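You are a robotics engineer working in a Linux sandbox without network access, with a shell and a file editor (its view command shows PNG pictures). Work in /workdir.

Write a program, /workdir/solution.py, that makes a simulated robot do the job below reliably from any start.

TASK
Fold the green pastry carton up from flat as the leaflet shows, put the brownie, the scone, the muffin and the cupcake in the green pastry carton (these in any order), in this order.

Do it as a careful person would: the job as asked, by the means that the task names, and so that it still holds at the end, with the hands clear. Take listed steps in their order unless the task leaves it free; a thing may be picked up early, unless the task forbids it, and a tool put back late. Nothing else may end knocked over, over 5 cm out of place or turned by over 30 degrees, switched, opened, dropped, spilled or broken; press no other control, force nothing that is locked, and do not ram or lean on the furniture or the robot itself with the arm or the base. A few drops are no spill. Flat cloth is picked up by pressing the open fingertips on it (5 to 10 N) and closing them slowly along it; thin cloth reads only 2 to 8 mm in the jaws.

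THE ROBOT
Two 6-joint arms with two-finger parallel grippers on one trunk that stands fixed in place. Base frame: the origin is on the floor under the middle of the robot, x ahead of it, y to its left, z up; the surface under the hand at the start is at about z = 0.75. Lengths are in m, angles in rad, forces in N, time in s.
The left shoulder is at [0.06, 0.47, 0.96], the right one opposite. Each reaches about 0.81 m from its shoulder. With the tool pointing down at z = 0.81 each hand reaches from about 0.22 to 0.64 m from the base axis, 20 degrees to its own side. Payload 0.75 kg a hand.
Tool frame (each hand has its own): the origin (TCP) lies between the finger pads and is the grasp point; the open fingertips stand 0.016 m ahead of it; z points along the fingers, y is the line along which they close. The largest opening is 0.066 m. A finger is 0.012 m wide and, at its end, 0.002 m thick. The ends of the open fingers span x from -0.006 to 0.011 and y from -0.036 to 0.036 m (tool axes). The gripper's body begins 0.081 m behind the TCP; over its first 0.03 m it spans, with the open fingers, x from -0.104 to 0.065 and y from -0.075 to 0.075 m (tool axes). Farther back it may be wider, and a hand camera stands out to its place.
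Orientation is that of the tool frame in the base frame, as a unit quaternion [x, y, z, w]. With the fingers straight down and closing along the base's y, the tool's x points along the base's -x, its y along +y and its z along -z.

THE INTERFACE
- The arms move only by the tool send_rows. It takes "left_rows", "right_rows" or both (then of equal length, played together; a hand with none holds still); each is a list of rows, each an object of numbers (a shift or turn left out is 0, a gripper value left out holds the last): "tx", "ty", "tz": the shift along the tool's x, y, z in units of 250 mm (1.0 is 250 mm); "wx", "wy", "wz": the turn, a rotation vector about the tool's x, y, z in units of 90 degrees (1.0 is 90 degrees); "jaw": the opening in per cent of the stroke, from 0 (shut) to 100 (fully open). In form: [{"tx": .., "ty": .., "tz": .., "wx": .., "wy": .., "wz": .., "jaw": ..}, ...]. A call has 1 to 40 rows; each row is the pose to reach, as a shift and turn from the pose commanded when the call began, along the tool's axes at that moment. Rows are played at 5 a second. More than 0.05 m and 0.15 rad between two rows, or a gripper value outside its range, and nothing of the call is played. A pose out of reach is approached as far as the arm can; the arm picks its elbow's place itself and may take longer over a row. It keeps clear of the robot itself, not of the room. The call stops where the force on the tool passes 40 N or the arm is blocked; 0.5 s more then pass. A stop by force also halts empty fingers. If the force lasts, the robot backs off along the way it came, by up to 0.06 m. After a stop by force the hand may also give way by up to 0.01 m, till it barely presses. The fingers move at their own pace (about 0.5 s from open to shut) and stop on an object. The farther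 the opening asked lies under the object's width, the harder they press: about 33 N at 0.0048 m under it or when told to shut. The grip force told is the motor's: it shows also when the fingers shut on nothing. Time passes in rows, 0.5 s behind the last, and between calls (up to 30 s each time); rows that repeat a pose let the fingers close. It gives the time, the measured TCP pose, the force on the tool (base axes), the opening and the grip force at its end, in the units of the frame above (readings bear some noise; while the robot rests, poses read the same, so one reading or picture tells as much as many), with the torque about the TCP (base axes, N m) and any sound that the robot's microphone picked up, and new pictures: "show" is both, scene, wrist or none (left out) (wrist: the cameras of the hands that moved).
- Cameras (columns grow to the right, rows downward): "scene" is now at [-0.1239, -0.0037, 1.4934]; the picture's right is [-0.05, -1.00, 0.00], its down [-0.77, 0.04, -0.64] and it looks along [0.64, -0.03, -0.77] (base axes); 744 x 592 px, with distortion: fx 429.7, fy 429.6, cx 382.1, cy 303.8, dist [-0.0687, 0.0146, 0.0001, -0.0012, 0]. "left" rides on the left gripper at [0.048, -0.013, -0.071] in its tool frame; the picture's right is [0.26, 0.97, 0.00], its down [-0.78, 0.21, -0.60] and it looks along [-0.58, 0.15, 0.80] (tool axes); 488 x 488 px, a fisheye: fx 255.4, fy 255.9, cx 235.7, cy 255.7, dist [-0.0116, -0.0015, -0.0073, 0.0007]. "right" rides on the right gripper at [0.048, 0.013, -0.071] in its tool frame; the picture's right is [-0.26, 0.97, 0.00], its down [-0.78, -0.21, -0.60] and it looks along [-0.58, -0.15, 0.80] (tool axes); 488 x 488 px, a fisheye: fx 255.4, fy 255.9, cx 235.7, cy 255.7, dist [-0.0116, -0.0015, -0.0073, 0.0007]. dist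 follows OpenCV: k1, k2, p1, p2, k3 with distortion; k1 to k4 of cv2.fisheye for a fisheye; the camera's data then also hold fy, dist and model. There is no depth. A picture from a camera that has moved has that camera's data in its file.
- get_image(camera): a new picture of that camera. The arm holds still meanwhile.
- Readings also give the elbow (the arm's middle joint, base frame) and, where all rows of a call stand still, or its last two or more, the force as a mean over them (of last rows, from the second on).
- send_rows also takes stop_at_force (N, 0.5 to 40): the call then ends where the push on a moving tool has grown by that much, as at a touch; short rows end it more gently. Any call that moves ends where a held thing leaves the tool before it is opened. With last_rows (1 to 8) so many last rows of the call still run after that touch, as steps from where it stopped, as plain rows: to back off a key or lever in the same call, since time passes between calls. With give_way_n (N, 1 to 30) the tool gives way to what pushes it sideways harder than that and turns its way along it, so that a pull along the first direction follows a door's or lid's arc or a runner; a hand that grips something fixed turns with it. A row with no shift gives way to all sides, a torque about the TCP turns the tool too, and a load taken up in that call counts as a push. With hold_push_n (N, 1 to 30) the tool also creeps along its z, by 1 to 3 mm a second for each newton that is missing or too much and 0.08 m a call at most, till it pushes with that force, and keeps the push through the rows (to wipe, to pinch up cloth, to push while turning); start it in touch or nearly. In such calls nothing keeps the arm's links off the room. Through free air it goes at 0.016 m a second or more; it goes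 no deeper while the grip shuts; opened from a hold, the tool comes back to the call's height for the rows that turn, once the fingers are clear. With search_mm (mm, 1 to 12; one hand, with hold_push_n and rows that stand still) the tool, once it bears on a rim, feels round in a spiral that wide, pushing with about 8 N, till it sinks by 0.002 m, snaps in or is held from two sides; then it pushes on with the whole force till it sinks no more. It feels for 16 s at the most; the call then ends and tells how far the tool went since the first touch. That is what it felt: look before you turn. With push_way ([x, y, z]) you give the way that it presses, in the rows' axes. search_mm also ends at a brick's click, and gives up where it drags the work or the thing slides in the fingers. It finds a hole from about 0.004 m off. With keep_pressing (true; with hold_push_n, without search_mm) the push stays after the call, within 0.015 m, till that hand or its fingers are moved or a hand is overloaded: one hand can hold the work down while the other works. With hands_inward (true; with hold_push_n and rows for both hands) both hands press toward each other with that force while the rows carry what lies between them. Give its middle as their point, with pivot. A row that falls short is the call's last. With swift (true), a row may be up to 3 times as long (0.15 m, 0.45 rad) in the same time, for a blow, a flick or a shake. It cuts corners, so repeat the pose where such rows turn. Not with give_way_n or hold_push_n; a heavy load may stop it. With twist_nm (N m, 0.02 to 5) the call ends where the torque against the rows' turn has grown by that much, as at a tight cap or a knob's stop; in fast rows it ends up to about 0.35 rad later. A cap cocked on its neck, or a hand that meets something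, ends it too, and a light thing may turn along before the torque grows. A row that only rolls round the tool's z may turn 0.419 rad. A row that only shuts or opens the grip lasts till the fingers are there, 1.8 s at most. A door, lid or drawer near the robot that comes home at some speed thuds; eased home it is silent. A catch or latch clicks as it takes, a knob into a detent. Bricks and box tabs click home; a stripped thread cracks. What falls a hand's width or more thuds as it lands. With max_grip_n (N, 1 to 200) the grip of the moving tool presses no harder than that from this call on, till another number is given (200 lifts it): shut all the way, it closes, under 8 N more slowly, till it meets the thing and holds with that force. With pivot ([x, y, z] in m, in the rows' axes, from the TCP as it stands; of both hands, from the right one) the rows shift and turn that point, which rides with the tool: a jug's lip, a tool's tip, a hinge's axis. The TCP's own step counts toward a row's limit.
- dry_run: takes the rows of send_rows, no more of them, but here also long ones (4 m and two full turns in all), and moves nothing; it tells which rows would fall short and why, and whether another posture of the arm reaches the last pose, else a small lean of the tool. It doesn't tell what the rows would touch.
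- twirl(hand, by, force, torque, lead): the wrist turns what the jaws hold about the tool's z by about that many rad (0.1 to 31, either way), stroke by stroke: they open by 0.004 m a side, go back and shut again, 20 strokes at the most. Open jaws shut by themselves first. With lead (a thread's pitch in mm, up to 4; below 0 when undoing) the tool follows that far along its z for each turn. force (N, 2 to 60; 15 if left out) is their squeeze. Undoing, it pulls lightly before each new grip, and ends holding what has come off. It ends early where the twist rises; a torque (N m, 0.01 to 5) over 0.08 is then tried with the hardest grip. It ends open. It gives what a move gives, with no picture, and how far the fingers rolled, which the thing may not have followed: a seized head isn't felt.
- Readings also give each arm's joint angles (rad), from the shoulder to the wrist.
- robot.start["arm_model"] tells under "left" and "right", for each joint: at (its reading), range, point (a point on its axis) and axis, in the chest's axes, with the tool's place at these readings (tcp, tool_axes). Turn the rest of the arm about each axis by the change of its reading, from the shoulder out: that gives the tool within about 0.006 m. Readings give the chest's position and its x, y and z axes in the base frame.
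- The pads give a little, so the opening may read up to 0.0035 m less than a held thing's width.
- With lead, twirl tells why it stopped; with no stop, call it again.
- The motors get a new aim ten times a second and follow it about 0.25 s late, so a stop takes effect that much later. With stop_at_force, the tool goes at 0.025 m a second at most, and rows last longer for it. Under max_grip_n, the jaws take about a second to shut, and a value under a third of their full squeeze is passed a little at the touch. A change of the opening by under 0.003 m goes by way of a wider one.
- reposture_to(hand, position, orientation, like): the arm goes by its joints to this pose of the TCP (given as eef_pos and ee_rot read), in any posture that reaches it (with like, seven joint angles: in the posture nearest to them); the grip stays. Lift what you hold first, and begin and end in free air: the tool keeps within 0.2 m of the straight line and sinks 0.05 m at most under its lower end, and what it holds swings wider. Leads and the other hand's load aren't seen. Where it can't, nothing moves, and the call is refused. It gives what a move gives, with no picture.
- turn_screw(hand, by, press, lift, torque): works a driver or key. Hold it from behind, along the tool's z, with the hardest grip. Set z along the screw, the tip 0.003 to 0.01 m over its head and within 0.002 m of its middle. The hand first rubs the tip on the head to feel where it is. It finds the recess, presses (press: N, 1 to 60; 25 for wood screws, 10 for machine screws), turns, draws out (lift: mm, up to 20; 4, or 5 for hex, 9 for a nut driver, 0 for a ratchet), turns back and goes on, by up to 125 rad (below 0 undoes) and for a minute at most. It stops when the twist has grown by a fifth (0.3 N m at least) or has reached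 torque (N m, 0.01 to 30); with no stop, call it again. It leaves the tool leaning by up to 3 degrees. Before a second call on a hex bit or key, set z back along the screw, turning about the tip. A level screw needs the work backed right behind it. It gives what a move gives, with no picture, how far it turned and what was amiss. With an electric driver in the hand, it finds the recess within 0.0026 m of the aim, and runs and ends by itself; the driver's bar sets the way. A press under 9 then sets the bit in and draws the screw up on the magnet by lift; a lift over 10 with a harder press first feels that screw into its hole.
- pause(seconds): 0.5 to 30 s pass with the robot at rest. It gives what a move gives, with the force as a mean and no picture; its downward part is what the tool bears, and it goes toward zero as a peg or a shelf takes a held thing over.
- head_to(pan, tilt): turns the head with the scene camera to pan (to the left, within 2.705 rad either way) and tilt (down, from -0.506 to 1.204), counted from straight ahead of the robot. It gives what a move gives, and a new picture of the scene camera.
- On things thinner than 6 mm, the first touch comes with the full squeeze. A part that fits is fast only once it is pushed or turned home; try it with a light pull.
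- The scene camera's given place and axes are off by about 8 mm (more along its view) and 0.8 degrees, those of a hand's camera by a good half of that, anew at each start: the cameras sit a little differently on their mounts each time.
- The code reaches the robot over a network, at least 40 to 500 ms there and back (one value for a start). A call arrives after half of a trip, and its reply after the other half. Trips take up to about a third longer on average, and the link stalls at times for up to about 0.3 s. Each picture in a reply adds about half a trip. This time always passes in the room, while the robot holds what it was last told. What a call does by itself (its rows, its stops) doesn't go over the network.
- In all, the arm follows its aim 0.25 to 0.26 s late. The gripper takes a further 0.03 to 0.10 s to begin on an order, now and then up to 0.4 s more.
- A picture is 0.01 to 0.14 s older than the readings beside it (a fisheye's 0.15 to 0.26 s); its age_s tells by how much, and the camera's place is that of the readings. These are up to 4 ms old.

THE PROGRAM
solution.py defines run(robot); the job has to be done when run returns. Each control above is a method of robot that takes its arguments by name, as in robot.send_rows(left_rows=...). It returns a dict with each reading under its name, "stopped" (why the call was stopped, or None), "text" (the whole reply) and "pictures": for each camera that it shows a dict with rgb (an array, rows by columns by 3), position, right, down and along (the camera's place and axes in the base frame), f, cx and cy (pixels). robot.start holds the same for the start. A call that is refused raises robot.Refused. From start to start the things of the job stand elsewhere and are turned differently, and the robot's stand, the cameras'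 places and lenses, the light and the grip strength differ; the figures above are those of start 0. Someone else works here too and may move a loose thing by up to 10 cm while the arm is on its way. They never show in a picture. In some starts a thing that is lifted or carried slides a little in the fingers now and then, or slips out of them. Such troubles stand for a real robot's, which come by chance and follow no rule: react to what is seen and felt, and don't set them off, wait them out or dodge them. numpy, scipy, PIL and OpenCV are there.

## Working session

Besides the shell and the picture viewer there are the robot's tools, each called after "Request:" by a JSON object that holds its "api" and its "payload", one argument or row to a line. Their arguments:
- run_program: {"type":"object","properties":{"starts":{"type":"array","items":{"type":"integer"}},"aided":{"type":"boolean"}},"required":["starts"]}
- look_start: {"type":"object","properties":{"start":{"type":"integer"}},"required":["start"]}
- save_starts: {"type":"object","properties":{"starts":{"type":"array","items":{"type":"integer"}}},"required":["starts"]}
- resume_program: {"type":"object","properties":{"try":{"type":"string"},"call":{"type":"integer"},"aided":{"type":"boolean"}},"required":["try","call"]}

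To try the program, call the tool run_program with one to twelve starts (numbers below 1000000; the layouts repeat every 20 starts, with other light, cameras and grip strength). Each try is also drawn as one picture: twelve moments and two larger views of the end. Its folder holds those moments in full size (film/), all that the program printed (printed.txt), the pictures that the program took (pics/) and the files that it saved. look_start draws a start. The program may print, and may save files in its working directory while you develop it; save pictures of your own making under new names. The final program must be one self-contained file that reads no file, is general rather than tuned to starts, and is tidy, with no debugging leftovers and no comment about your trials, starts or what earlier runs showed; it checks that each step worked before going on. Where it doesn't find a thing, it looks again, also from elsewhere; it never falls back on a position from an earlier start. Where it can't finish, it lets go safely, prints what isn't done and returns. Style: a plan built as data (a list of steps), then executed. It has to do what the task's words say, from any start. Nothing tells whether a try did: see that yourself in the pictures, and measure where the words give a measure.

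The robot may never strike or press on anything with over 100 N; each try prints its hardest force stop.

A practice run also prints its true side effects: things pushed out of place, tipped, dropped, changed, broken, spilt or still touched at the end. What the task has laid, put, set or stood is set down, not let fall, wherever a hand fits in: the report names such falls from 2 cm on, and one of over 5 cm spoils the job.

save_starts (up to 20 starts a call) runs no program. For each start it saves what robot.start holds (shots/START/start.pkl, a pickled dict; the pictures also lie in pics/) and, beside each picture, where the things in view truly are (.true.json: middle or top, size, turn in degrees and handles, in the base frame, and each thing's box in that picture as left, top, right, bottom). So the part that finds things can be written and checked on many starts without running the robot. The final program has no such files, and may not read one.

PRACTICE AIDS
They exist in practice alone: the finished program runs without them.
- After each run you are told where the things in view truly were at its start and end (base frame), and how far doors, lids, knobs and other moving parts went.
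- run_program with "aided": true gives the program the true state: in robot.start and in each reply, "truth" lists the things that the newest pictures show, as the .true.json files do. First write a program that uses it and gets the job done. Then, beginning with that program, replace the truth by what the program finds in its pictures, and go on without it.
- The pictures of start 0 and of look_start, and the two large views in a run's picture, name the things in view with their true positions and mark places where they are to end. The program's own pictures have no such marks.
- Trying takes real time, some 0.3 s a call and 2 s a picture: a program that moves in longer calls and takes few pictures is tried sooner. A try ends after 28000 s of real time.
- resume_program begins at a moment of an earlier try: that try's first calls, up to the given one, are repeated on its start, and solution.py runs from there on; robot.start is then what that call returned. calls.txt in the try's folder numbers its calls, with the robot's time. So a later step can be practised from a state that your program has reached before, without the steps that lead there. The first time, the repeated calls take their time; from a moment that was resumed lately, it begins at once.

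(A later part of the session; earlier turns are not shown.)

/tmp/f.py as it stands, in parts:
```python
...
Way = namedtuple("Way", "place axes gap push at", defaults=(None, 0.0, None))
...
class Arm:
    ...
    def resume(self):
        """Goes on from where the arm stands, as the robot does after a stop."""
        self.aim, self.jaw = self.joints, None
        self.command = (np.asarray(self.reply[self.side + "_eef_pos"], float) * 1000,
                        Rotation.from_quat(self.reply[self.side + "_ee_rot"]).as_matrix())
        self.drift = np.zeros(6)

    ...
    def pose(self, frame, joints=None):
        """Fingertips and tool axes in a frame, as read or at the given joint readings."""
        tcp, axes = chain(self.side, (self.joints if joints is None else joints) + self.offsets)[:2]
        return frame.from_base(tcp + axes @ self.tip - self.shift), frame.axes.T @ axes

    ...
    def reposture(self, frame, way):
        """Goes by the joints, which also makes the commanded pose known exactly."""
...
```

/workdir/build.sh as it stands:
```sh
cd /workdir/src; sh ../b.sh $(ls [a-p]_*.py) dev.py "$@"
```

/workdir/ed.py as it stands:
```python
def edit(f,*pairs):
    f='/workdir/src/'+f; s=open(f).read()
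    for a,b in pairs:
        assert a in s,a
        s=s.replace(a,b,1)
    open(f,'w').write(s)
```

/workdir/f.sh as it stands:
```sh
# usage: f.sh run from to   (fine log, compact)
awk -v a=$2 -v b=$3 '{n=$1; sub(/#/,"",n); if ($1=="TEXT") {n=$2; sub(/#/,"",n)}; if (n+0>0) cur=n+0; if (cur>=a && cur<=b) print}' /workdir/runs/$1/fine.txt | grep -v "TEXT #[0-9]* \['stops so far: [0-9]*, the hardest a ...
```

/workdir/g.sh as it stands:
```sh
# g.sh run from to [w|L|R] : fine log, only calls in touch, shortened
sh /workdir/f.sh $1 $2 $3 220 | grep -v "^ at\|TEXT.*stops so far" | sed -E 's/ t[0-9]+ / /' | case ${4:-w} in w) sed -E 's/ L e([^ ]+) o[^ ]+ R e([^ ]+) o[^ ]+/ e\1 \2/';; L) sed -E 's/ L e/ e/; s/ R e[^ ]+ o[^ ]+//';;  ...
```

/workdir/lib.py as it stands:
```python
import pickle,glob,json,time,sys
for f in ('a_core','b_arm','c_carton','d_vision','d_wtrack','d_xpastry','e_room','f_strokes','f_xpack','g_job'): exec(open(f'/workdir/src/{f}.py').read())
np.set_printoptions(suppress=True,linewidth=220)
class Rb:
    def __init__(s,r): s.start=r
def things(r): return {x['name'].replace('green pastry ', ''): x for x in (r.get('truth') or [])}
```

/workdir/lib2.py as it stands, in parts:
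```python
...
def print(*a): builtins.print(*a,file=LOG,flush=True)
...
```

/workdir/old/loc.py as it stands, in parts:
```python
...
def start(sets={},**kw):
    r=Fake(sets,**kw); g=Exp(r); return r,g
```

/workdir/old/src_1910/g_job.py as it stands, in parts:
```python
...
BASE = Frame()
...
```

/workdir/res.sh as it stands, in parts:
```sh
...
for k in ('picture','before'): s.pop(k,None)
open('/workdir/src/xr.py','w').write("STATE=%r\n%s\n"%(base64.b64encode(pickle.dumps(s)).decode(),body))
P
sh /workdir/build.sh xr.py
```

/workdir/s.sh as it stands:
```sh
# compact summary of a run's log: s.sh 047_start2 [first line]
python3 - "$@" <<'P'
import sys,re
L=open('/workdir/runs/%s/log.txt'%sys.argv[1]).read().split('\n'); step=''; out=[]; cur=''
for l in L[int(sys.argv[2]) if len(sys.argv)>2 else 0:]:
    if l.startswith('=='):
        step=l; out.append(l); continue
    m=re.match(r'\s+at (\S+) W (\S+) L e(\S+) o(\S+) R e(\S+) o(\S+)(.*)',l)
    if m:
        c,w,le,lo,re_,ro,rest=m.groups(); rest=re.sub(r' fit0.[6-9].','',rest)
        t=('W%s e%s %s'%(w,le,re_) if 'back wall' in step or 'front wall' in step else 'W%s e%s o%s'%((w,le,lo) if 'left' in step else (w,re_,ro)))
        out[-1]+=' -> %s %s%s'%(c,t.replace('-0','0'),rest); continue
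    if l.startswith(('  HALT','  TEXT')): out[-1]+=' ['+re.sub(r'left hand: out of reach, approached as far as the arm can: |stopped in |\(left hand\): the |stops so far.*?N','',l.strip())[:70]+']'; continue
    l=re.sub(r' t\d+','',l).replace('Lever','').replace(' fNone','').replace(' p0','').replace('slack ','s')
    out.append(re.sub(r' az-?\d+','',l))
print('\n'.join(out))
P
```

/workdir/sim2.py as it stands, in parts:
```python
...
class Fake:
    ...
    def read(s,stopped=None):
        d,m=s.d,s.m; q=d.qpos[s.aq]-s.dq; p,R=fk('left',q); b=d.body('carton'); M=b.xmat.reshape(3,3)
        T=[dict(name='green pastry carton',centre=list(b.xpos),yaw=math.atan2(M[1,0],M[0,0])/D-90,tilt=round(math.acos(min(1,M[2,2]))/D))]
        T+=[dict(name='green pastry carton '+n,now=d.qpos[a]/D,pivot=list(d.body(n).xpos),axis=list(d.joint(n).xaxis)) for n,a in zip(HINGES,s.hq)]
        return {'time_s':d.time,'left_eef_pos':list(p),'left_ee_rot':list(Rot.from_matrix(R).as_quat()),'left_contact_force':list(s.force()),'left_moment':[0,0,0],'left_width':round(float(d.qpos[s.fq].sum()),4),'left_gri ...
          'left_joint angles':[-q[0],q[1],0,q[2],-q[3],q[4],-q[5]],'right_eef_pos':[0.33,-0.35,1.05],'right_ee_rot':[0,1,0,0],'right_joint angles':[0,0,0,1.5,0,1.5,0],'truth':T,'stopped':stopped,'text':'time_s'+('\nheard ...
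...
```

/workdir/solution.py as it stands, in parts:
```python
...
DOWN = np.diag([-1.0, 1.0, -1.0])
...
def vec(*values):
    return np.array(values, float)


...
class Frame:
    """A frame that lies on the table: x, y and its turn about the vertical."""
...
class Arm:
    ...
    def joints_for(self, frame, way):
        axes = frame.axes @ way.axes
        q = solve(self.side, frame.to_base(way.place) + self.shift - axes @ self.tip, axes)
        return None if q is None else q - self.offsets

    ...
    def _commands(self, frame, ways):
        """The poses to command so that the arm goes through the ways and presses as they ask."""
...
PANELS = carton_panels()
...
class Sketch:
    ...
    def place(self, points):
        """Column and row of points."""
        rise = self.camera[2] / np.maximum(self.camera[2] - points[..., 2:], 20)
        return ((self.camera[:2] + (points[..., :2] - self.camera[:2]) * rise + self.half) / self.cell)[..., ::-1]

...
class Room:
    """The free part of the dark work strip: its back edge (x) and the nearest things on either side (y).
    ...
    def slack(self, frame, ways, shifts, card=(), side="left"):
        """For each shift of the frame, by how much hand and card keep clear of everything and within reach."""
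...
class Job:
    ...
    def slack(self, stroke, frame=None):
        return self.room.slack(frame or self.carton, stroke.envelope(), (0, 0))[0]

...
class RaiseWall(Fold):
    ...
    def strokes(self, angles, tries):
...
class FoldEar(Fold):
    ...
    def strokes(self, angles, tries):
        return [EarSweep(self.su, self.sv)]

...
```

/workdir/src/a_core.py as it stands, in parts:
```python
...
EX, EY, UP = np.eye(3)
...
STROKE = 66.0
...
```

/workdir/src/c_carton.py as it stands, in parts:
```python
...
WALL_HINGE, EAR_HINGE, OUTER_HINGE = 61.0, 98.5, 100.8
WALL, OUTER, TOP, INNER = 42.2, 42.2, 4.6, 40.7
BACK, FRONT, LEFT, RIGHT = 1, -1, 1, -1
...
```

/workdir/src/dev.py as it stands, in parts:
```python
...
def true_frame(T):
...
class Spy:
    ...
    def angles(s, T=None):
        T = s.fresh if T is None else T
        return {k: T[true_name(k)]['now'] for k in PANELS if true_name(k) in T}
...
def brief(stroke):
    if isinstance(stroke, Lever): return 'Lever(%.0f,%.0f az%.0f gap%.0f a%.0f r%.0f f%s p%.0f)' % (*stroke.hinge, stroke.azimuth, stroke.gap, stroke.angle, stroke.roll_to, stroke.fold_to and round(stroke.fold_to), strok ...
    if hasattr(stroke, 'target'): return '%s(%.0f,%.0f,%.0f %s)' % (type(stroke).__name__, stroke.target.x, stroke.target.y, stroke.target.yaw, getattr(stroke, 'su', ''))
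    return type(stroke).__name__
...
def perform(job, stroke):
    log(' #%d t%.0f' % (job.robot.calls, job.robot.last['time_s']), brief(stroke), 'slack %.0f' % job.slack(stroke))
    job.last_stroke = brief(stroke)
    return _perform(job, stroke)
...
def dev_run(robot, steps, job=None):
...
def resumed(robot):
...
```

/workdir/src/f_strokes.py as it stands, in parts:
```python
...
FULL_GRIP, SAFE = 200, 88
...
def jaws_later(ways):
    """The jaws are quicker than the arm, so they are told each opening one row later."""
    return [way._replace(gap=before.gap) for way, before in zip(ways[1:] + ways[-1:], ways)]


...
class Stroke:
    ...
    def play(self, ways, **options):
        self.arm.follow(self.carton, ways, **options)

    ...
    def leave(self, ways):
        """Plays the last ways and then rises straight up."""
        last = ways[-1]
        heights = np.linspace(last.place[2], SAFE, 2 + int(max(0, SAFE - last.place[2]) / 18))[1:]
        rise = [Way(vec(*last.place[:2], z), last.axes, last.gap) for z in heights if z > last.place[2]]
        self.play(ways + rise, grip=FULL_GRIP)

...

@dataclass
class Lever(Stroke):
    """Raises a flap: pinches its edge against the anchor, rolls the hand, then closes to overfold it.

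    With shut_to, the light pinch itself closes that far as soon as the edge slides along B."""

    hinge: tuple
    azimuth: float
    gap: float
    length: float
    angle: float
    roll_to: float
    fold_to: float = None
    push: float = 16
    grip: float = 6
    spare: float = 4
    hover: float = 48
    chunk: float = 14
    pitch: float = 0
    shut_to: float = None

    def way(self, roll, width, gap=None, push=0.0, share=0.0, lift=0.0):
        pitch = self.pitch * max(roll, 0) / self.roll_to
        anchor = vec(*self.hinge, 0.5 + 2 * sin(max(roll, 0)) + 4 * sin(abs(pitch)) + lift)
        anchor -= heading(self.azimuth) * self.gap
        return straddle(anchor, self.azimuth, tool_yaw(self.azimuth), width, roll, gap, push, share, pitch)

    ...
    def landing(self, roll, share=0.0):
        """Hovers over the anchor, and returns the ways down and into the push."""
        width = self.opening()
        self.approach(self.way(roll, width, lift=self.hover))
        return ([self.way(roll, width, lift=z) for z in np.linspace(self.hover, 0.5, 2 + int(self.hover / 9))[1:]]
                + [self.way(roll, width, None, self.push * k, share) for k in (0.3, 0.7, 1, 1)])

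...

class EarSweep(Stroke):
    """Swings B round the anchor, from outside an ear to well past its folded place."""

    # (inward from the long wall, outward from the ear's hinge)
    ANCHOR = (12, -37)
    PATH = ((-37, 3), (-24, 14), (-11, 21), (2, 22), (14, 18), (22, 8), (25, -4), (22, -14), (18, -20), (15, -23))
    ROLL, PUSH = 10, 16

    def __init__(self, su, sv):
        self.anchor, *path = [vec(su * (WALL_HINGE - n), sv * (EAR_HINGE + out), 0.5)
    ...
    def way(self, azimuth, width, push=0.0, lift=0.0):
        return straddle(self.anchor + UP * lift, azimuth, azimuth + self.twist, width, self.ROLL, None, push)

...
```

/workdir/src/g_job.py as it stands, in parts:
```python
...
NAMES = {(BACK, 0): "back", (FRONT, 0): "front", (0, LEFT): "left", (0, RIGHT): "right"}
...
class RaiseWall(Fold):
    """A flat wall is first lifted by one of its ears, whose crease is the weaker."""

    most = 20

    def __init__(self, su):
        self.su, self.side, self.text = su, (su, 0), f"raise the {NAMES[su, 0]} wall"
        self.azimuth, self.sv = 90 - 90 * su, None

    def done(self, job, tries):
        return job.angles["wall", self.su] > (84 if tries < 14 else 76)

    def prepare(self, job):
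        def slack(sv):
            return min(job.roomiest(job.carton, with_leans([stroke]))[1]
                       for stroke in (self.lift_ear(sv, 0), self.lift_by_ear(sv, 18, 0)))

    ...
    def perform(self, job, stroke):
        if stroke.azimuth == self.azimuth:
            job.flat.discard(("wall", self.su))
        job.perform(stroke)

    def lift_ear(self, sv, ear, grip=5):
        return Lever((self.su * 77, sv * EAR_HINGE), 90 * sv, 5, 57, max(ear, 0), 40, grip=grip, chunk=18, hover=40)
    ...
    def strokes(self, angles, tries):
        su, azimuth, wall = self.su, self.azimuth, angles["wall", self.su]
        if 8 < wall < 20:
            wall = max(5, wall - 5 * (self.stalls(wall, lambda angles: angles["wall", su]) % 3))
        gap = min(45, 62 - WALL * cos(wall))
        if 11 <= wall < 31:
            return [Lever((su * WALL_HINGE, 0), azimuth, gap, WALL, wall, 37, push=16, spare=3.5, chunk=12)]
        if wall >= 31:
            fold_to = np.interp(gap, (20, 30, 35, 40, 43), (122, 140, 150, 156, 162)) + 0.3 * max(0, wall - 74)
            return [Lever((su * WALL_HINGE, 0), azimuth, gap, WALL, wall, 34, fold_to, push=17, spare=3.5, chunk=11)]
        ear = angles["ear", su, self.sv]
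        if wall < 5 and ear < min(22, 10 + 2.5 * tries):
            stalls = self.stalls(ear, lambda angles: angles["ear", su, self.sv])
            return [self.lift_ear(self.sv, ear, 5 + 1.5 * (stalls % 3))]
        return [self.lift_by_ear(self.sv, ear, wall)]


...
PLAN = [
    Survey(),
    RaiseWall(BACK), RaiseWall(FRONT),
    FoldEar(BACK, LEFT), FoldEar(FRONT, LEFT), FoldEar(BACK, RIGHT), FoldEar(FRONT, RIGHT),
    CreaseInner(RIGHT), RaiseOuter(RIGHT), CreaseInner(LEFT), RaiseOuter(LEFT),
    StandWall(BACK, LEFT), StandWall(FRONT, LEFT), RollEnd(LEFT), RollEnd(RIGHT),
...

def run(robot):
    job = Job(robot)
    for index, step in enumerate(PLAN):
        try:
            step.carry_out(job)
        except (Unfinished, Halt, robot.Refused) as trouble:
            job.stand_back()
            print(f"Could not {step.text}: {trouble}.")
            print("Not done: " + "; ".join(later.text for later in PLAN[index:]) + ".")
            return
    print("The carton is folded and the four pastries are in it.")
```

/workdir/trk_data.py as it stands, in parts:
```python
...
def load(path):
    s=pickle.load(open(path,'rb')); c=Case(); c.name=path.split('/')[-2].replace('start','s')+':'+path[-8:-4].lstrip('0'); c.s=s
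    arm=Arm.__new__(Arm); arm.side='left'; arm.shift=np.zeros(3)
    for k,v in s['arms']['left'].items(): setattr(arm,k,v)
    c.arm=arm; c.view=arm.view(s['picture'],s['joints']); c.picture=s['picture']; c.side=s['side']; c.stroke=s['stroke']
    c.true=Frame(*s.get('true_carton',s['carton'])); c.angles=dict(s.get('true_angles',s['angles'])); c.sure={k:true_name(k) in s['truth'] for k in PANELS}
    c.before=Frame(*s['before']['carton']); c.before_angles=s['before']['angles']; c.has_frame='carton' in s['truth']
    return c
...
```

```bash
cd /workdir; cat res.sh | cut -c1-300; python3 - <<'E'
from ed import edit
edit('f_strokes.py',
('''class EarSweep(Stroke):
''','''@dataclass
class Unbend(Lever):
    """Opens B against the inside of an ear that is bent inward, as it would land on the end flap and prop its wall."""

    def opening(self):
        return 6

    def envelope(self):
        return [self.way(self.roll_to, self.opening(), lift=SAFE), self.way(self.roll_to, STROKE)]

    def run(self):
        self.play(self.landing(self.roll_to))
        out = [self.way(self.roll_to, width, None, self.push) for width in np.linspace(self.opening(), STROKE, 18)]
        self.play(jaws_later(out) + out[-1:] * 2)
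        back = [self.way(self.roll_to, width, None, 7) for width in np.linspace(STROKE, 14, 11)]
        self.leave(jaws_later(back) + [self.way(self.roll_to, 14, None, 3), self.way(self.roll_to, 14, lift=3)])


class EarSweep(Stroke):
'''))
edit('g_job.py',
('''    most = 20

    def __init__(self, su):
        self.su, self.side, self.text = su, (su, 0), f"raise the {NAMES[su, 0]} wall"
        self.azimuth, self.sv = 90 - 90 * su, None
''','''    most = 24

    def __init__(self, su):
        self.su, self.side, self.text = su, (su, 0), f"raise the {NAMES[su, 0]} wall"
        self.azimuth, self.sv, self.last = 90 - 90 * su, None, None
'''),
('''            job.flat.discard(("wall", self.su))
        job.perform(stroke)
''','''            job.flat.discard(("wall", self.su))
        self.last = stroke
        job.perform(stroke)
'''),
('''        su, azimuth, wall = self.su, self.azimuth, angles["wall", self.su]
        if 8 < wall < 20:
''','''        su, azimuth, wall = self.su, self.azimuth, angles["wall", self.su]
        bent = max((LEFT, RIGHT), key=lambda sv: angles["ear", su, sv])
        if wall > 42 and angles["ear", su, bent] > 25 and not isinstance(self.last, Unbend):
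            gap = np.interp(wall, (40, 50, 70), (35, 43, 52))
            return [Unbend((su * WALL_HINGE, bent * (EAR_HINGE + 28)), azimuth, gap, WALL, wall, 14, hover=56)]
        if 8 < wall < 20:
'''))
edit('dev.py',("return 'Lever(%.0f,%.0f az","return ('Unbend' * isinstance(stroke, Unbend)) + 'Lever(%.0f,%.0f az"))
import pickle,base64
s=pickle.load(open('runs/071_start311/look_0113.pkl','rb')); s.pop('picture'); s['side']=None; s['calls']=118
open('src/xr.py','w').write('STATE=%r\n'%base64.b64encode(pickle.dumps(s)).decode()+'''
def run(robot):
    job = resumed(robot); arm = job.arm; arm.resume()
    p, R = arm.pose(BASE); arm.reposture(BASE, Way(p + 5 * UP, R))
    job.carton = true_frame(job.robot.fresh) or job.carton
    step = RaiseWall(BACK); step.most = 6
    dev_run(robot, [step], job)
''')
E
sh build.sh xr.py
```

```text
# res.sh 047_start0 35 "python body using job"  -> solution.py that goes on from look_0035.pkl
python3 - "$@" <<'P'
import sys,pickle,base64,glob
run,call,body=sys.argv[1],int(sys.argv[2]),sys.argv[3]
s=pickle.load(open(glob.glob('/workdir/runs/%s/*_%04d.pkl'%(run,call))[0],'rb'))
for k in ('picture','before'): s.pop(k,None)
open('/workdir/src/xr.py','w').write("STATE=%r\n%s\n"%(base64.b64encode(pickle.dumps(s)).decode(),body))
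P
sh /workdir/build.sh xr.py
Traceback (most recent call last):
  File "<stdin>", line 53, in <module>
FileNotFoundError: [Errno 2] No such file or directory: 'runs/071_start311/look_0113.pkl'
```

Request:
{"api": "resume_program", "payload": {
  "try": "070_start311",
  "call": 118,
  "aided": true
}}

```text
start 311: the program ran to its end; ended at 802 s after 153 calls; force stops 1, the hardest at 40 N; side effects: platter was pushed out of place; picture: runs/072_start311/film.png
truly, at the start (base frame, m): green pastry carton middle [0.314, 0.277, 0.751], turned -113.0 degrees; brownie middle [0.38, -0.106, 0.767], turned -92.0 degrees; green pastry carton inside top [0.318, 0.275, 0.752], turned -113.0 degrees; scone middle [0.29, -0.103, 0.77], turned -82.0 degrees; muffin middle [0.294, -0.013, 0.776], turned -77.0 degrees; cupcake middle [0.384, -0.017, 0.78], turned -87.0 degrees; steel platter middle [0.337, -0.06, 0.755], turned -92.0 degrees; green pastry carton left back ear middle [0.437, 0.36, 0.751], turned to 0.0 degrees (shut 90.0, open 0.0); green pastry carton left outer wall middle [0.361, 0.389, 0.751], turned to 0.0 degrees (shut 90.0, open 0.0); green pastry carton left wall top middle [0.37, 0.41, 0.751], turned to 0.0 degrees (shut 90.0, open 0.0); green pastry carton back wall middle [0.39, 0.245, 0.751], turned to 0.0 degrees (shut 90.0, open 0.0); open cake box middle [0.528, 0.255, 0.784], turned -94.0 degrees; green pastry carton left inner wall middle [0.379, 0.432, 0.751], turned to 0.0 degrees (shut 90.0, open 0.0); ink pad middle [0.499, -0.055, 0.757], turned -90.0 degrees; green pastry carton left front ear middle [0.288, 0.423, 0.751], turned to 0.0 degrees (shut 90.0, open 0.0); green pastry carton front wall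 middle [0.238, 0.308, 0.751], turned to 0.0 degrees (shut 90.0, open 0.0)
truly, at the end (base frame, m): green pastry carton middle [0.275, 0.169, 0.751], turned -84.0 degrees; brownie middle [0.405, -0.154, 0.767], turned -84.0 degrees; green pastry carton inside top [0.279, 0.17, 0.752], turned -84.0 degrees; scone middle [0.316, -0.163, 0.77], turned -74.0 degrees; muffin middle [0.306, -0.074, 0.776], turned -69.0 degrees; cupcake middle [0.401, -0.06, 0.78], turned -82.0 degrees; pastry carton leaflet middle [0.321, 0.742, 0.883], turned -95.0 degrees; open cake box middle [0.524, 0.51, 0.784], turned -87.0 degrees; green pastry carton left back ear middle [0.321, 0.294, 0.776], turned to 38.4 degrees (shut 90.0, open 0.0); green pastry carton left inner wall middle [0.257, 0.336, 0.752], turned to -0.0 degrees (shut 90.0, open 0.0); green pastry carton left wall top middle [0.259, 0.314, 0.751], turned to 1.1 degrees (shut 90.0, open 0.0); green pastry carton left outer wall middle [0.262, 0.29, 0.751], turned to 0.2 degrees (shut 90.0, open 0.0); sponge middle [0.53, -0.27, 0.766]; left open cake box lid middle [0.637, 0.516, 0.787], turned to -120.0 degrees (shut 90.0, open -25.0); left open cake box left dust flap middle [0.643, 0.595, 0.804], turned to 61.6 degrees (shut 89.0, open 0.0); left open cake box right dust flap middle [0.651, 0.437, 0.804], turned to 57.6 degrees (shut 89.0, open 0.0)
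truly, parts that move: green pastry carton left back ear turns from 90 (shut) to 0 (open) degrees: 0 at the start, 0 to 80 on the way, 38.4 at the end; green pastry carton left outer wall turns from 90 (shut) to 0 (open) degrees: 0 at the start, -0.2 to 2.2 on the way, 0.2 at the end; green pastry carton left wall top turns from 90 (shut) to 0 (open) degrees: 0 at the start, 0 to 1.8 on the way, 1.1 at the end; green pastry carton back wall turns from 90 (shut) to 0 (open) degrees: 0 at the start, 0 to 93.1 on the way, 53.5 at the end; green pastry carton left inner wall turns from 90 (shut) to 0 (open) degrees: 0 at the start, 0 to 0 on the way, -0 at the end; green pastry carton left front ear turns from 90 (shut) to 0 (open) degrees: 0 at the start, 0 to 2 on the way, 0.2 at the end; green pastry carton front wall turns from 90 (shut) to 0 (open) degrees: 0 at the start, 0 to 0.6 on the way, 0.4 at the end; desk fan vanes turns from 0 (shut) to 180 (open) degrees: 0 at the start, 0 to 0 on the way, 0 at the end
```

```bash
cd /workdir; cp old/solution_final2.py solution.py; r=$(ls runs | tail -1); echo $r; sh s.sh $r; sh g.sh $r 118 135 w
```

```text
072_start311
== slide the carton up to the platter #461 t303 real 0
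 #463 find_pastries [] carton 277,188,-1 cupcake [ 106. -170.] true [ 127. -154.] foot4 tilt0; muffin [  15. -168.] true [  39. -171.] foot4 tilt0; scone [  13. -256.] true [  56. -259.] foot4 tilt0; brownie [ 101. -259.] true [ 144. -242.] foot4 tilt0 [TEXT #464 ['left hand out of reach, approached as far as the arm can: ] [HALT out of reach, approached as far as the arm can: row 7 (row 7] [TEXT #465 ['left hand out of reach, approached as far as the arm can: ] [HALT out of reach, approached as far as the arm can: row 5 (row 5] [TEXT #466 ['left hand out of reach, approached as far as the arm can: ] [HALT out of reach, approached as far as the arm can: row 1 (row 1] -> 291,290,-5 W53/66 e45/9 o46/1/39 fit0.38 OFF-8,-41 E+1+1=38 E+1-1=0 W-1=0 E-1+1=0 E-1-1=0 O+1=0 C+1=1 O-1=0 -> 293,245,-4 W48/57 e21/-5 o29/-6/-5 fit0.34 OFF-14,4 W+1=53 E+1+1=38 E+1-1=0 W-1=0 E-1+1=0 O+1=0 O-1=0 C-1=-0
 #470 Carry(294,164,0 1) s51 -> 313,163,-2 W50/43 e-5/-12 o12/-5/-5 fit0.54 OFF-22,9 E+1+1=38 W-1=0 E-1-1=0 O+1=0 O-1=0
 #475 Carry(294,164,0 1) s33 -> 309,165,-1 W50/45 e-5/-9 o12/-5/-5 fit0.55 OFF-22,10 E+1+1=38 W-1=0 E-1+1=0 E-1-1=0 O+1=0 O-1=0
 #480 Carry(294,164,0 1) s37 -> 306,167,-1 W51/48 e-4/-9 o11/-3/-4 fit0.51 OFF-21,8 E+1+1=38 W-1=0 E-1-1=0 O+1=0 O-1=0
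== put the cupcake in the carton #485 t430 real 194 [HALT the cupcake is not where it was]
 #486 find_close left HALT cupcake [  77. -150.] true [  95. -245.] foot4 tilt0
 #490 find_pastries [] carton 276,273,-1 cupcake [ 121. -301.] true [  95. -245.] foot4 tilt0; muffin [  32. -312.] true [   5. -245.] foot4 tilt0; scone [  42. -400.] true [   5. -335.] foot4 tilt0; brownie [ 130. -389.] true [  94. -335.] foot4 tilt0
 #491 find_close left 43.2 cupcake [ 142. -339.] true [  95. -245.] foot4 tilt0
 #492 find_close left 4.7 cupcake [ 145. -343.] true [  95. -245.] foot4 tilt0
 #497 take 2.19835727478531 left yaw-71 lean23 w32.2 g4.8
 #498 find_carton_past None w32.2 g4.2
 #499 find_carton_past None w32.2 g4.4
 #500 find_carton_past None w32.2 g4.5
 #501 find_carton_past None w32.2 g4.7
 #502 find_carton_past None w32.2 g5.1
 #503 find_carton_past None w32.2 g4.9 [HALT the place in the carton cannot be reached]
 #512 set_down True yaw-71 at [ 144.6 -342.7]
 #514 find_pastries [] carton 276,273,-1 cupcake [ 121. -293.] true [  95. -245.] foot4 tilt0; muffin [  32. -305.] true [   5. -245.] foot4 tilt0; scone [  42. -392.] true [   5. -335.] foot4 tilt0; brownie [ 130. -382.] true [  94. -335.] foot4 tilt0
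 #515 find_close left 39.4 cupcake [ 132. -331.] true [  95. -245.] foot4 tilt0
 #516 find_close left 18.4 cupcake [ 145. -344.] true [  95. -245.] foot4 tilt0
 #517 find_close left 2.5 cupcake [ 145. -342.] true [  95. -245.] foot4 tilt0
 #522 take -1.7802360976690375 left yaw-71 lean23 w32.2 g5.9
 #523 find_carton_past None w32.0 g6.2
 #524 find_carton_past None w32.0 g5.8
 #525 find_carton_past None w32.0 g5.3
 #526 find_carton_past None w32.0 g5.4
 #527 find_carton_past None w32.0 g5.3
 #528 find_carton_past None w32.0 g5.2 [HALT the place in the carton cannot be reached]
 #537 set_down True yaw-71 at [ 144.6 -341.7]
 #539 find_pastries [] carton 276,273,-1 cupcake [ 118. -291.] true [  94. -242.] foot4 tilt0; muffin [  32. -305.] true [   5. -245.] foot4 tilt0; scone [  42. -392.] true [   5. -335.] foot4 tilt0; brownie [ 130. -382.] true [  94. -335.] foot4 tilt0
 #540 find_close left 39.6 cupcake [ 130. -329.] true [  94. -242.] foot4 tilt0
 #541 find_close left 17.7 cupcake [ 143. -341.] true [  94. -242.] foot4 tilt0
 #542 find_close left 3.5 cupcake [ 142. -338.] true [  94. -242.] foot4 tilt0
 #547 take 2.745772896704302 left yaw-71 lean23 w32.6 g4.5
 #548 find_carton_past None w33.0 g4.9
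 #549 find_carton_past None w33.0 g4.7
 #550 find_carton_past None w33.0 g4.9
 #551 find_carton_past None w33.0 g5.1
 #552 find_carton_past None w33.0 g4.6
 #553 find_carton_past None w33.0 g4.7 [HALT the place in the carton cannot be reached]
 #562 set_down True yaw-71 at [ 142.5 -337.8]
 #564 find_pastries [] carton 276,273,-1 cupcake [ 120. -290.] true [  95. -241.] foot4 tilt0; muffin [  32. -305.] true [   5. -245.] foot4 tilt0; scone [  42. -392.] true [   5. -335.] foot4 tilt0; brownie [ 130. -382.] true [  94. -335.] foot4 tilt0
 #565 find_close left 39.2 cupcake [ 130. -327.] true [  95. -241.] foot4 tilt0
 #566 find_close left 18.4 cupcake [ 143. -341.] true [  95. -241.] foot4 tilt0
 #567 find_close left 3.5 cupcake [ 143. -337.] true [  95. -241.] foot4 tilt0
 #572 take 2.3709807160538388 left yaw-71 lean23 w32.6 g5.8
 #573 find_carton_past None w32.6 g6.1
 #574 find_carton_past None w32.6 g6.4
 #575 find_carton_past None w32.6 g5.8
 #576 find_carton_past None w32.6 g5.6
 #577 find_carton_past None w32.6 g5.8
 #578 find_carton_past None w32.6 g5.9 [HALT the place in the carton cannot be reached]
 #587 set_down True yaw-71 at [ 143.  -337.3]
 #589 find_pastries [] carton 276,273,-1 cupcake [ 124. -291.] true [  98. -242.] foot4 tilt0; muffin [  32. -305.] true [   5. -245.] foot4 tilt0; scone [  42. -392.] true [   5. -335.] foot4 tilt0; brownie [ 130. -382.] true [  94. -335.] foot4 tilt0
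 #590 find_close left 39.2 cupcake [ 134. -328.] true [  98. -242.] foot4 tilt0
 #591 find_close left 18.4 cupcake [ 147. -342.] true [  98. -242.] foot4 tilt0
 #592 find_close left 3.6 cupcake [ 148. -338.] true [  98. -242.] foot4 tilt0
 #597 take 0.4131295117464878 left yaw-71 lean30 w31.9 g5.7
 #598 find_carton_past None w31.9 g6.0
 #599 find_carton_past None w31.9 g6.2
 #600 find_carton_past None w31.9 g5.1
 #601 find_carton_past None w31.8 g6.0
 #602 find_carton_past None w31.8 g5.4
 #603 find_carton_past None w31.8 g5.3 [HALT the place in the carton cannot be reached]
 #612 set_down True yaw-71 at [ 148.  -338.2]
 #614 find_pastries [] carton 276,273,-1 cupcake [ 127. -290.] true [ 101. -242.] foot4 tilt0; muffin [  32. -305.] true [   5. -245.] foot4 tilt0; scone [  42. -392.] true [   5. -335.] foot4 tilt0; brownie [ 130. -382.] true [  94. -335.] foot4 tilt0
FAILED Unfinished('the cupcake cannot be brought there')
end #614 real 668
```

```bash
cd /workdir; ls runs/071_start311/*.pkl | tr '\n' ' '; python3 - <<'E'
import pickle,base64,glob
s=pickle.load(open(sorted(glob.glob('runs/071_start311/look_011*.pkl'))[0],'rb')); s.pop('picture'); s['side']=None; s['calls']=118; print(s['carton'],s['angles'])
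open('src/xr.py','w').write('STATE=%r\n'%base64.b64encode(pickle.dumps(s)).decode()+'''
def run(robot):
    job = resumed(robot); arm = job.arm; arm.resume()
    p, R = arm.pose(BASE); arm.reposture(BASE, Way(p + 5 * UP, R))
    job.carton = true_frame(job.robot.fresh) or job.carton
    step = RaiseWall(BACK); step.most = 5
    dev_run(robot, [step], job)
''')
E
sh build.sh xr.py; tail -7 solution.py | cut -c1-120; grep -c Unbend solution.py
cat > t35.py <<'E'
exec(open('lib.py').read())
r=pickle.load(open('shots/0/start.pkl','rb'))
class Fake(Arm):
    joints=property(lambda s: getattr(s,'q',np.zeros(6))); width=36; force=np.zeros(3)
    def follow(s,frame,ways,**k):
        s._commands(frame,ways); s.q=s.aim=s.joints_for(frame,ways[-1])
        for w in ways[::4]+ways[-1:]: print('  ',w.place.round(1),w.gap and round(w.gap),w.push)
        print()
    def learn(s): pass
a=Fake(Rb(r),'left'); C=Frame(300,260,0); a.aim=a.q=a.joints_for(C,Way(vec(0,0,150),DOWN))
st=RaiseWall(BACK).strokes({**dict.fromkeys(PANELS,0.),('wall',1):54,('ear',1,1):38},3)[0]; print(st); st.perform(a,C)
R=Room(439,524,44,0)
for su in (1,-1):
  for sv in (1,-1):
    st=RaiseWall(su).strokes({**dict.fromkeys(PANELS,0.),('wall',su):54,('ear',su,sv):38},3)[0]; print(su,sv,[round(R.slack(Frame(x,260,0),st.envelope(),(0,0))[0]) for x in (270,290,310,330,350)])
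E
python3 t35.py
```

```text
runs/071_start311/look_0014.pkl runs/071_start311/look_0018.pkl runs/071_start311/look_0025.pkl runs/071_start311/look_0032.pkl runs/071_start311/look_0040.pkl runs/071_start311/look_0044.pkl runs/071_start311/look_0052.pkl runs/071_start311/look_0059.pkl runs/071_start311/look_0063.pkl runs/071_start311/look_0071.pkl runs/071_start311/look_0075.pkl runs/071_start311/look_0083.pkl runs/071_start311/look_0087.pkl runs/071_start311/look_0095.pkl runs/071_start311/look_0100.pkl runs/071_start311/look_0101.pkl runs/071_start311/look_0105.pkl runs/071_start311/look_0114.pkl runs/071_start311/look_0119.pkl runs/071_start311/look_0128.pkl runs/071_start311/look_0133.pkl runs/071_start311/look_0142.pkl runs/071_start311/look_0150.pkl (298.4504107652883, 271.7345595127316, -9.729070606590097) {('wall', 1): np.float64(55.712790574757385), ('ear', 1, 1): np.float64(26.903895374047025), ('ear', 1, -1): np.float64(-0.6127167829649757), ('wall', -1): np.float64(0.1663623125910987), ('ear', -1, 1): np.float64(1.491739411974617), ('ear', -1, -1): np.float64(-2.034122787076367), ('outer', 1): np.float64(1.0586722499411263), ('top', 1): np.float64(-0.5094507479529389), ('inner', 1): np.float64(-0.8622567557042459), ('outer', -1): np.float64(-2.1458827146804), ('top', -1): np.float64(3.7595404340022567), ('inner', -1): np.float64(4.01575397936424)}

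def run(robot):
    job = resumed(robot); arm = job.arm; arm.resume()
    p, R = arm.pose(BASE); arm.reposture(BASE, Way(p + 5 * UP, R))
    job.carton = true_frame(job.robot.fresh) or job.carton
    step = RaiseWall(BACK); step.most = 5
    dev_run(robot, [step], job)
4
Unbend(hinge=(61.0, 126.5), azimuth=0, gap=np.float64(44.8), length=42.2, angle=54, roll_to=14, fold_to=None, push=16, grip=6, spare=4, hover=56, chunk=14, pitch=0, shut_to=None)
   [  4.3  28.1 136.2] 6 0.0
   [ 17.2 114.   94.1] 6 0.0
   [ 19.1 126.5  88. ] 6 0.0

   [ 19.1 126.5  77.9] None 0.0
   [ 19.1 126.5  57.7] None 0.0

   [ 19.1 126.5  49.8] 6 0.0
   [ 19.1 126.5  18.1] 6 0.0
   [ 19.1 126.5   1.7] 6 11.2
   [ 19.1 126.5   1.7] 6 16

   [ 20.8 126.5   2.1] 6 16
   [ 27.7 126.5   3.8] 20 16
   [ 34.5 126.5   5.6] 34 16
   [ 41.4 126.5   7.3] 48 16
   [ 48.2 126.5   9. ] 62 16
   [ 48.2 126.5   9. ] 66 16

   [ 45.7 126.5   8.3] 66 7
   [ 35.6 126.5   5.8] 45 7
   [ 25.5 126.5   3.3] 24 7
   [ 23.  126.5   5.7] 14 0.0
   [ 23.  126.5  71.5] 14 0.0
   [ 23.  126.5  88. ] 14 0.0

1 1 [-7, -3, 2, 7, 12]
1 -1 [8, 28, 48, 34, 14]
-1 1 [-24, -4, 16, 36, 56]
-1 -1 [-24, -4, 16, 36, 56]
```

Request:
{"api": "resume_program", "payload": {
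  "try": "070_start311",
  "call": 118,
  "aided": true
}}

```text
start 311: the program ran to its end; ended at 445 s after 55 calls; force stops 0; side effects: none; picture: runs/073_start311/film.png
truly, at the start (base frame, m): green pastry carton middle [0.314, 0.277, 0.751], turned -113.0 degrees; brownie middle [0.38, -0.106, 0.767], turned -92.0 degrees; green pastry carton inside top [0.318, 0.275, 0.752], turned -113.0 degrees; scone middle [0.29, -0.103, 0.77], turned -82.0 degrees; muffin middle [0.294, -0.013, 0.776], turned -77.0 degrees; cupcake middle [0.384, -0.017, 0.78], turned -87.0 degrees; steel platter middle [0.337, -0.06, 0.755], turned -92.0 degrees; green pastry carton left back ear middle [0.437, 0.36, 0.751], turned to 0.0 degrees (shut 90.0, open 0.0); green pastry carton left outer wall middle [0.361, 0.389, 0.751], turned to 0.0 degrees (shut 90.0, open 0.0); green pastry carton left wall top middle [0.37, 0.41, 0.751], turned to 0.0 degrees (shut 90.0, open 0.0); green pastry carton back wall middle [0.39, 0.245, 0.751], turned to 0.0 degrees (shut 90.0, open 0.0); open cake box middle [0.528, 0.255, 0.784], turned -94.0 degrees; green pastry carton left inner wall middle [0.379, 0.432, 0.751], turned to 0.0 degrees (shut 90.0, open 0.0); ink pad middle [0.499, -0.055, 0.757], turned -90.0 degrees; green pastry carton left front ear middle [0.288, 0.423, 0.751], turned to 0.0 degrees (shut 90.0, open 0.0); green pastry carton front wall middle [0.238, 0.308, 0.751], turned to 0.0 degrees (shut 90.0, open 0.0)
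truly, at the end (base frame, m): green pastry carton middle [0.309, 0.25, 0.751], turned -89.0 degrees; brownie middle [0.38, -0.106, 0.767], turned -92.0 degrees; green pastry carton inside top [0.313, 0.251, 0.752], turned -89.0 degrees; scone middle [0.29, -0.103, 0.77], turned -82.0 degrees; muffin middle [0.294, -0.013, 0.776], turned -77.0 degrees; cupcake middle [0.384, -0.017, 0.78], turned -87.0 degrees; green pastry carton back wall middle [0.372, 0.251, 0.772], turned to 85.6 degrees (shut 90.0, open 0.0); green pastry carton right back ear middle [0.38, 0.127, 0.77], turned to -14.6 degrees (shut 90.0, open 0.0); green pastry carton right outer wall middle [0.31, 0.129, 0.751], turned to 0.4 degrees (shut 90.0, open 0.0); green pastry carton left back ear middle [0.372, 0.376, 0.77], turned to -4.4 degrees (shut 90.0, open 0.0); green pastry carton front wall middle [0.227, 0.25, 0.751], turned to 0.7 degrees (shut 90.0, open 0.0); green pastry carton right wall top middle [0.311, 0.105, 0.751], turned to -0.1 degrees (shut 90.0, open 0.0); green pastry carton left outer wall middle [0.308, 0.372, 0.751], turned to 0.6 degrees (shut 90.0, open 0.0); open cake box middle [0.528, 0.255, 0.784], turned -94.0 degrees; green pastry carton right inner wall middle [0.311, 0.082, 0.751], turned to -0.1 degrees (shut 90.0, open 0.0); green pastry carton left wall top middle [0.307, 0.396, 0.752], turned to 0.6 degrees (shut 90.0, open 0.0)
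truly, parts that move: green pastry carton left back ear turns from 90 (shut) to 0 (open) degrees: 0 at the start, -33.1 to 38.4 on the way, -4.4 at the end; green pastry carton left outer wall turns from 90 (shut) to 0 (open) degrees: 0 at the start, -3.8 to 0.8 on the way, 0.6 at the end; green pastry carton left wall top turns from 90 (shut) to 0 (open) degrees: 0 at the start, 0 to 1.1 on the way, 0.6 at the end; green pastry carton back wall turns from 90 (shut) to 0 (open) degrees: 0 at the start, 0 to 152.9 on the way, 85.6 at the end; green pastry carton left inner wall turns from 90 (shut) to 0 (open) degrees: 0 at the start, 0 to 0.7 on the way, 0.7 at the end; green pastry carton left front ear turns from 90 (shut) to 0 (open) degrees: 0 at the start, 0 to 0 on the way, 0 at the end; green pastry carton front wall turns from 90 (shut) to 0 (open) degrees: 0 at the start, 0 to 0.8 on the way, 0.7 at the end; green pastry carton right back ear turns from 90 (shut) to 0 (open) degrees: 0 at the start, -31.2 to 0 on the way, -14.6 at the end
```

```bash
cd /workdir; cp old/solution_final2.py solution.py; r=$(ls runs | tail -1); echo $r; sh s.sh $r | cut -c1-200 | head -20; sh g.sh $r 118 140 w | head -30
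```

```text
073_start311
== raise the back wall #119 t303 real 1 -> 269,245,0 W54/0 e40/1 0/-2
 #120 Drag(349,249,0 ) s41 -> 338,243,1 W52/0 e40/1 0/1
 #124 Unbend(61,126 gap44 a52 r14) s12 -> 336,240,1 W41/0 e13/1 0/1
 #130 Drag(308,252,1 ) s71 -> 309,255,2 W42/0 e14/1 1/1
 #134 (61,0 gap30 a42 r34 f141) s18 -> 305,255,2 W67/0 e13/1 0/0
 #143 (61,0 gap45 a67 r34 f162) s4 -> 298,254,2 W80/0 e-5/1 -11/1
 #152 Carry(326,254,0 1) s54 -> 327,252,-0 W80/0 e-4/1 -11/1 O-1=0
 #157 (61,0 gap45 a80 r34 f164) s22 -> 315,253,-0 W83/0 e-5/1 -11/0 O-1=0
 #165 (61,0 gap45 a83 r34 f165) s12 -> 309,253,-0 W86/0 e-5/1 -14/0 O-1=0
end #173 real 161

 #120 n5 [38.8 21.9 108.1] [38.3 -44.1 107.2] w66.0 g0 F7,-5,-2 W 53/0 e38/? 0/0 c-1,2,-1
 #120 Drag(349,249,0 ) slack 41
 #121 n13 [4.4 -28.8 85.9] [4.5 31.2 86] w60.0 g0 F7,-4,-2 W 53/0 e38/? 0/0 c-1,0,-0
 #122 n7 [5.1 -30.1 7.2] [5.1 29.9 7.5] w60.0 g0 F3,-2,3 W 53/0 e38/? 0/0 c-1,0,-0
 #123 n23 [83.9 -23 84.3] [83.9 37 84.8] w60.0 g0 F0,0,-5 W 52/1 e38/? 0/? c68,-2,1
 #124 n15 [37.9 23.1 111] [38.5 -42.9 110.4] w66.0 g0 F-8,5,-0 W 52/1 e38/? 0/? c-12,-6,1
 #124 UnbendLever(61,126 az0 gap44 a52 r14 fNone p0) slack 12
 #125 n7 [19.3 127 88.8] [24.4 127 90.1] w5.3 g0 F8,-5,-2 W 52/1 e38/? 0/? c-1,0,0
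 #126 n4 [18.2 127.5 56.8] [23.4 127.5 58.1] w5.3 g0 F3,-0,4 W 52/1 e38/? 0/? c-1,0,0
 #127 n11 [17.1 127.3 1.2] [21.6 127.4 2.3] w4.6 g0 F1,1,16 W 52/1 e38/? 0/? c-1,0,0
 #128 n20 [14.9 127 1] [78.3 127.6 16.5] w65.3 g0 F-4,2,20 W 35/1 e-2/? 0/? c-3,-1,-0
 #129 n18 [16.5 124.7 86.8] [30.5 124.6 90.3] w14.4 g0 F-1,1,-6 W 42/1 e12/? 0/? c-3,-3,-1
 #130 n9 [38.1 20.7 111.1] [38.3 -45.1 110.5] w65.8 g0 F-8,7,-0 W 42/1 e12/? 0/? c-3,-3,-1
 #130 Drag(308,252,1 ) slack 71
 #131 n13 [3.9 -32.1 88.6] [4.4 27.7 88.8] w59.8 g0 F7,-4,-2 W 42/1 e12/? 0/0 c-1,0,0
 #132 n7 [2.9 -32.9 8.4] [2.8 26.9 8.3] w59.8 g0 F1,-1,3 W 42/1 e12/? 0/0 c-1,0,0
 #133 n17 [-34.2 -11.5 87.6] [-34.6 48.3 87.6] w59.8 g0 F-1,1,-6 W 43/1 e12/? 0/0 c-28,16,1
 #134 n15 [39.4 22.6 110.6] [39.5 -43.2 110.5] w65.8 g0 F-6,4,-0 W 43/1 e12/? 0/0 c-0,3,1
 #134 Lever(61,0 az0 gap30 a42 r34 f141 p0) slack 18
 #135 n7 [29.1 2.2 85.7] [94.8 1.6 88] w65.8 g0 F-6,4,1 W 43/1 e12/? 0/? c-1,-0,0
 #136 n4 [32.3 -0.5 52] [98 -0.1 54.8] w65.8 g0 F1,-1,3 W 43/1 e12/? 0/? c-1,-0,0
 #137 n10 [30.4 0.7 1] [96.4 0.9 3.3] w66.0 g1 F-1,-2,23 W 43/1 e12/? 0/? c-1,-0,0
 #138 n6 [31.2 0 1.6] [85.7 1.8 20.4] w57.7 g0 F2,-2,18 W 62/1 e13/? 0/? c-0,0,0
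 #139 n5 [31.8 -0 2.3] [71.6 2.8 28.3] w47.6 g0 F4,2,19 W 87/1 e13/? 0/? c-0,0,0
 #140 n5 [32.1 -0.7 3] [60.7 1.2 21.7] w34.2 g0 F4,2,24 W 106/1 e12/? 0/0 c0,-0,0
```

```bash
cd /workdir; python3 - <<'E'
from ed import edit
edit('g_job.py',('    most = 24\n\n    def __init__(self, su):','    most, ear_limit = 24, 25\n\n    def __init__(self, su):'),
('angles["ear", su, bent] > 25 and','angles["ear", su, bent] > self.ear_limit and'))
E
cat > src/x5.py <<'E'
RaiseWall.ear_limit = 8
def run(robot): dev_run(robot, PLAN[:3])
E
sh build.sh x5.py; tail -3 solution.py; grep -n ear_limit solution.py
```

```text
def go_on(robot, steps): dev_run(robot, steps, resumed(robot))
RaiseWall.ear_limit = 8
def run(robot): dev_run(robot, PLAN[:3])
2081:    most, ear_limit = 24, 25
2116:        if wall > 42 and angles["ear", su, bent] > self.ear_limit and not isinstance(self.last, Unbend):
2529:RaiseWall.ear_limit = 8
```

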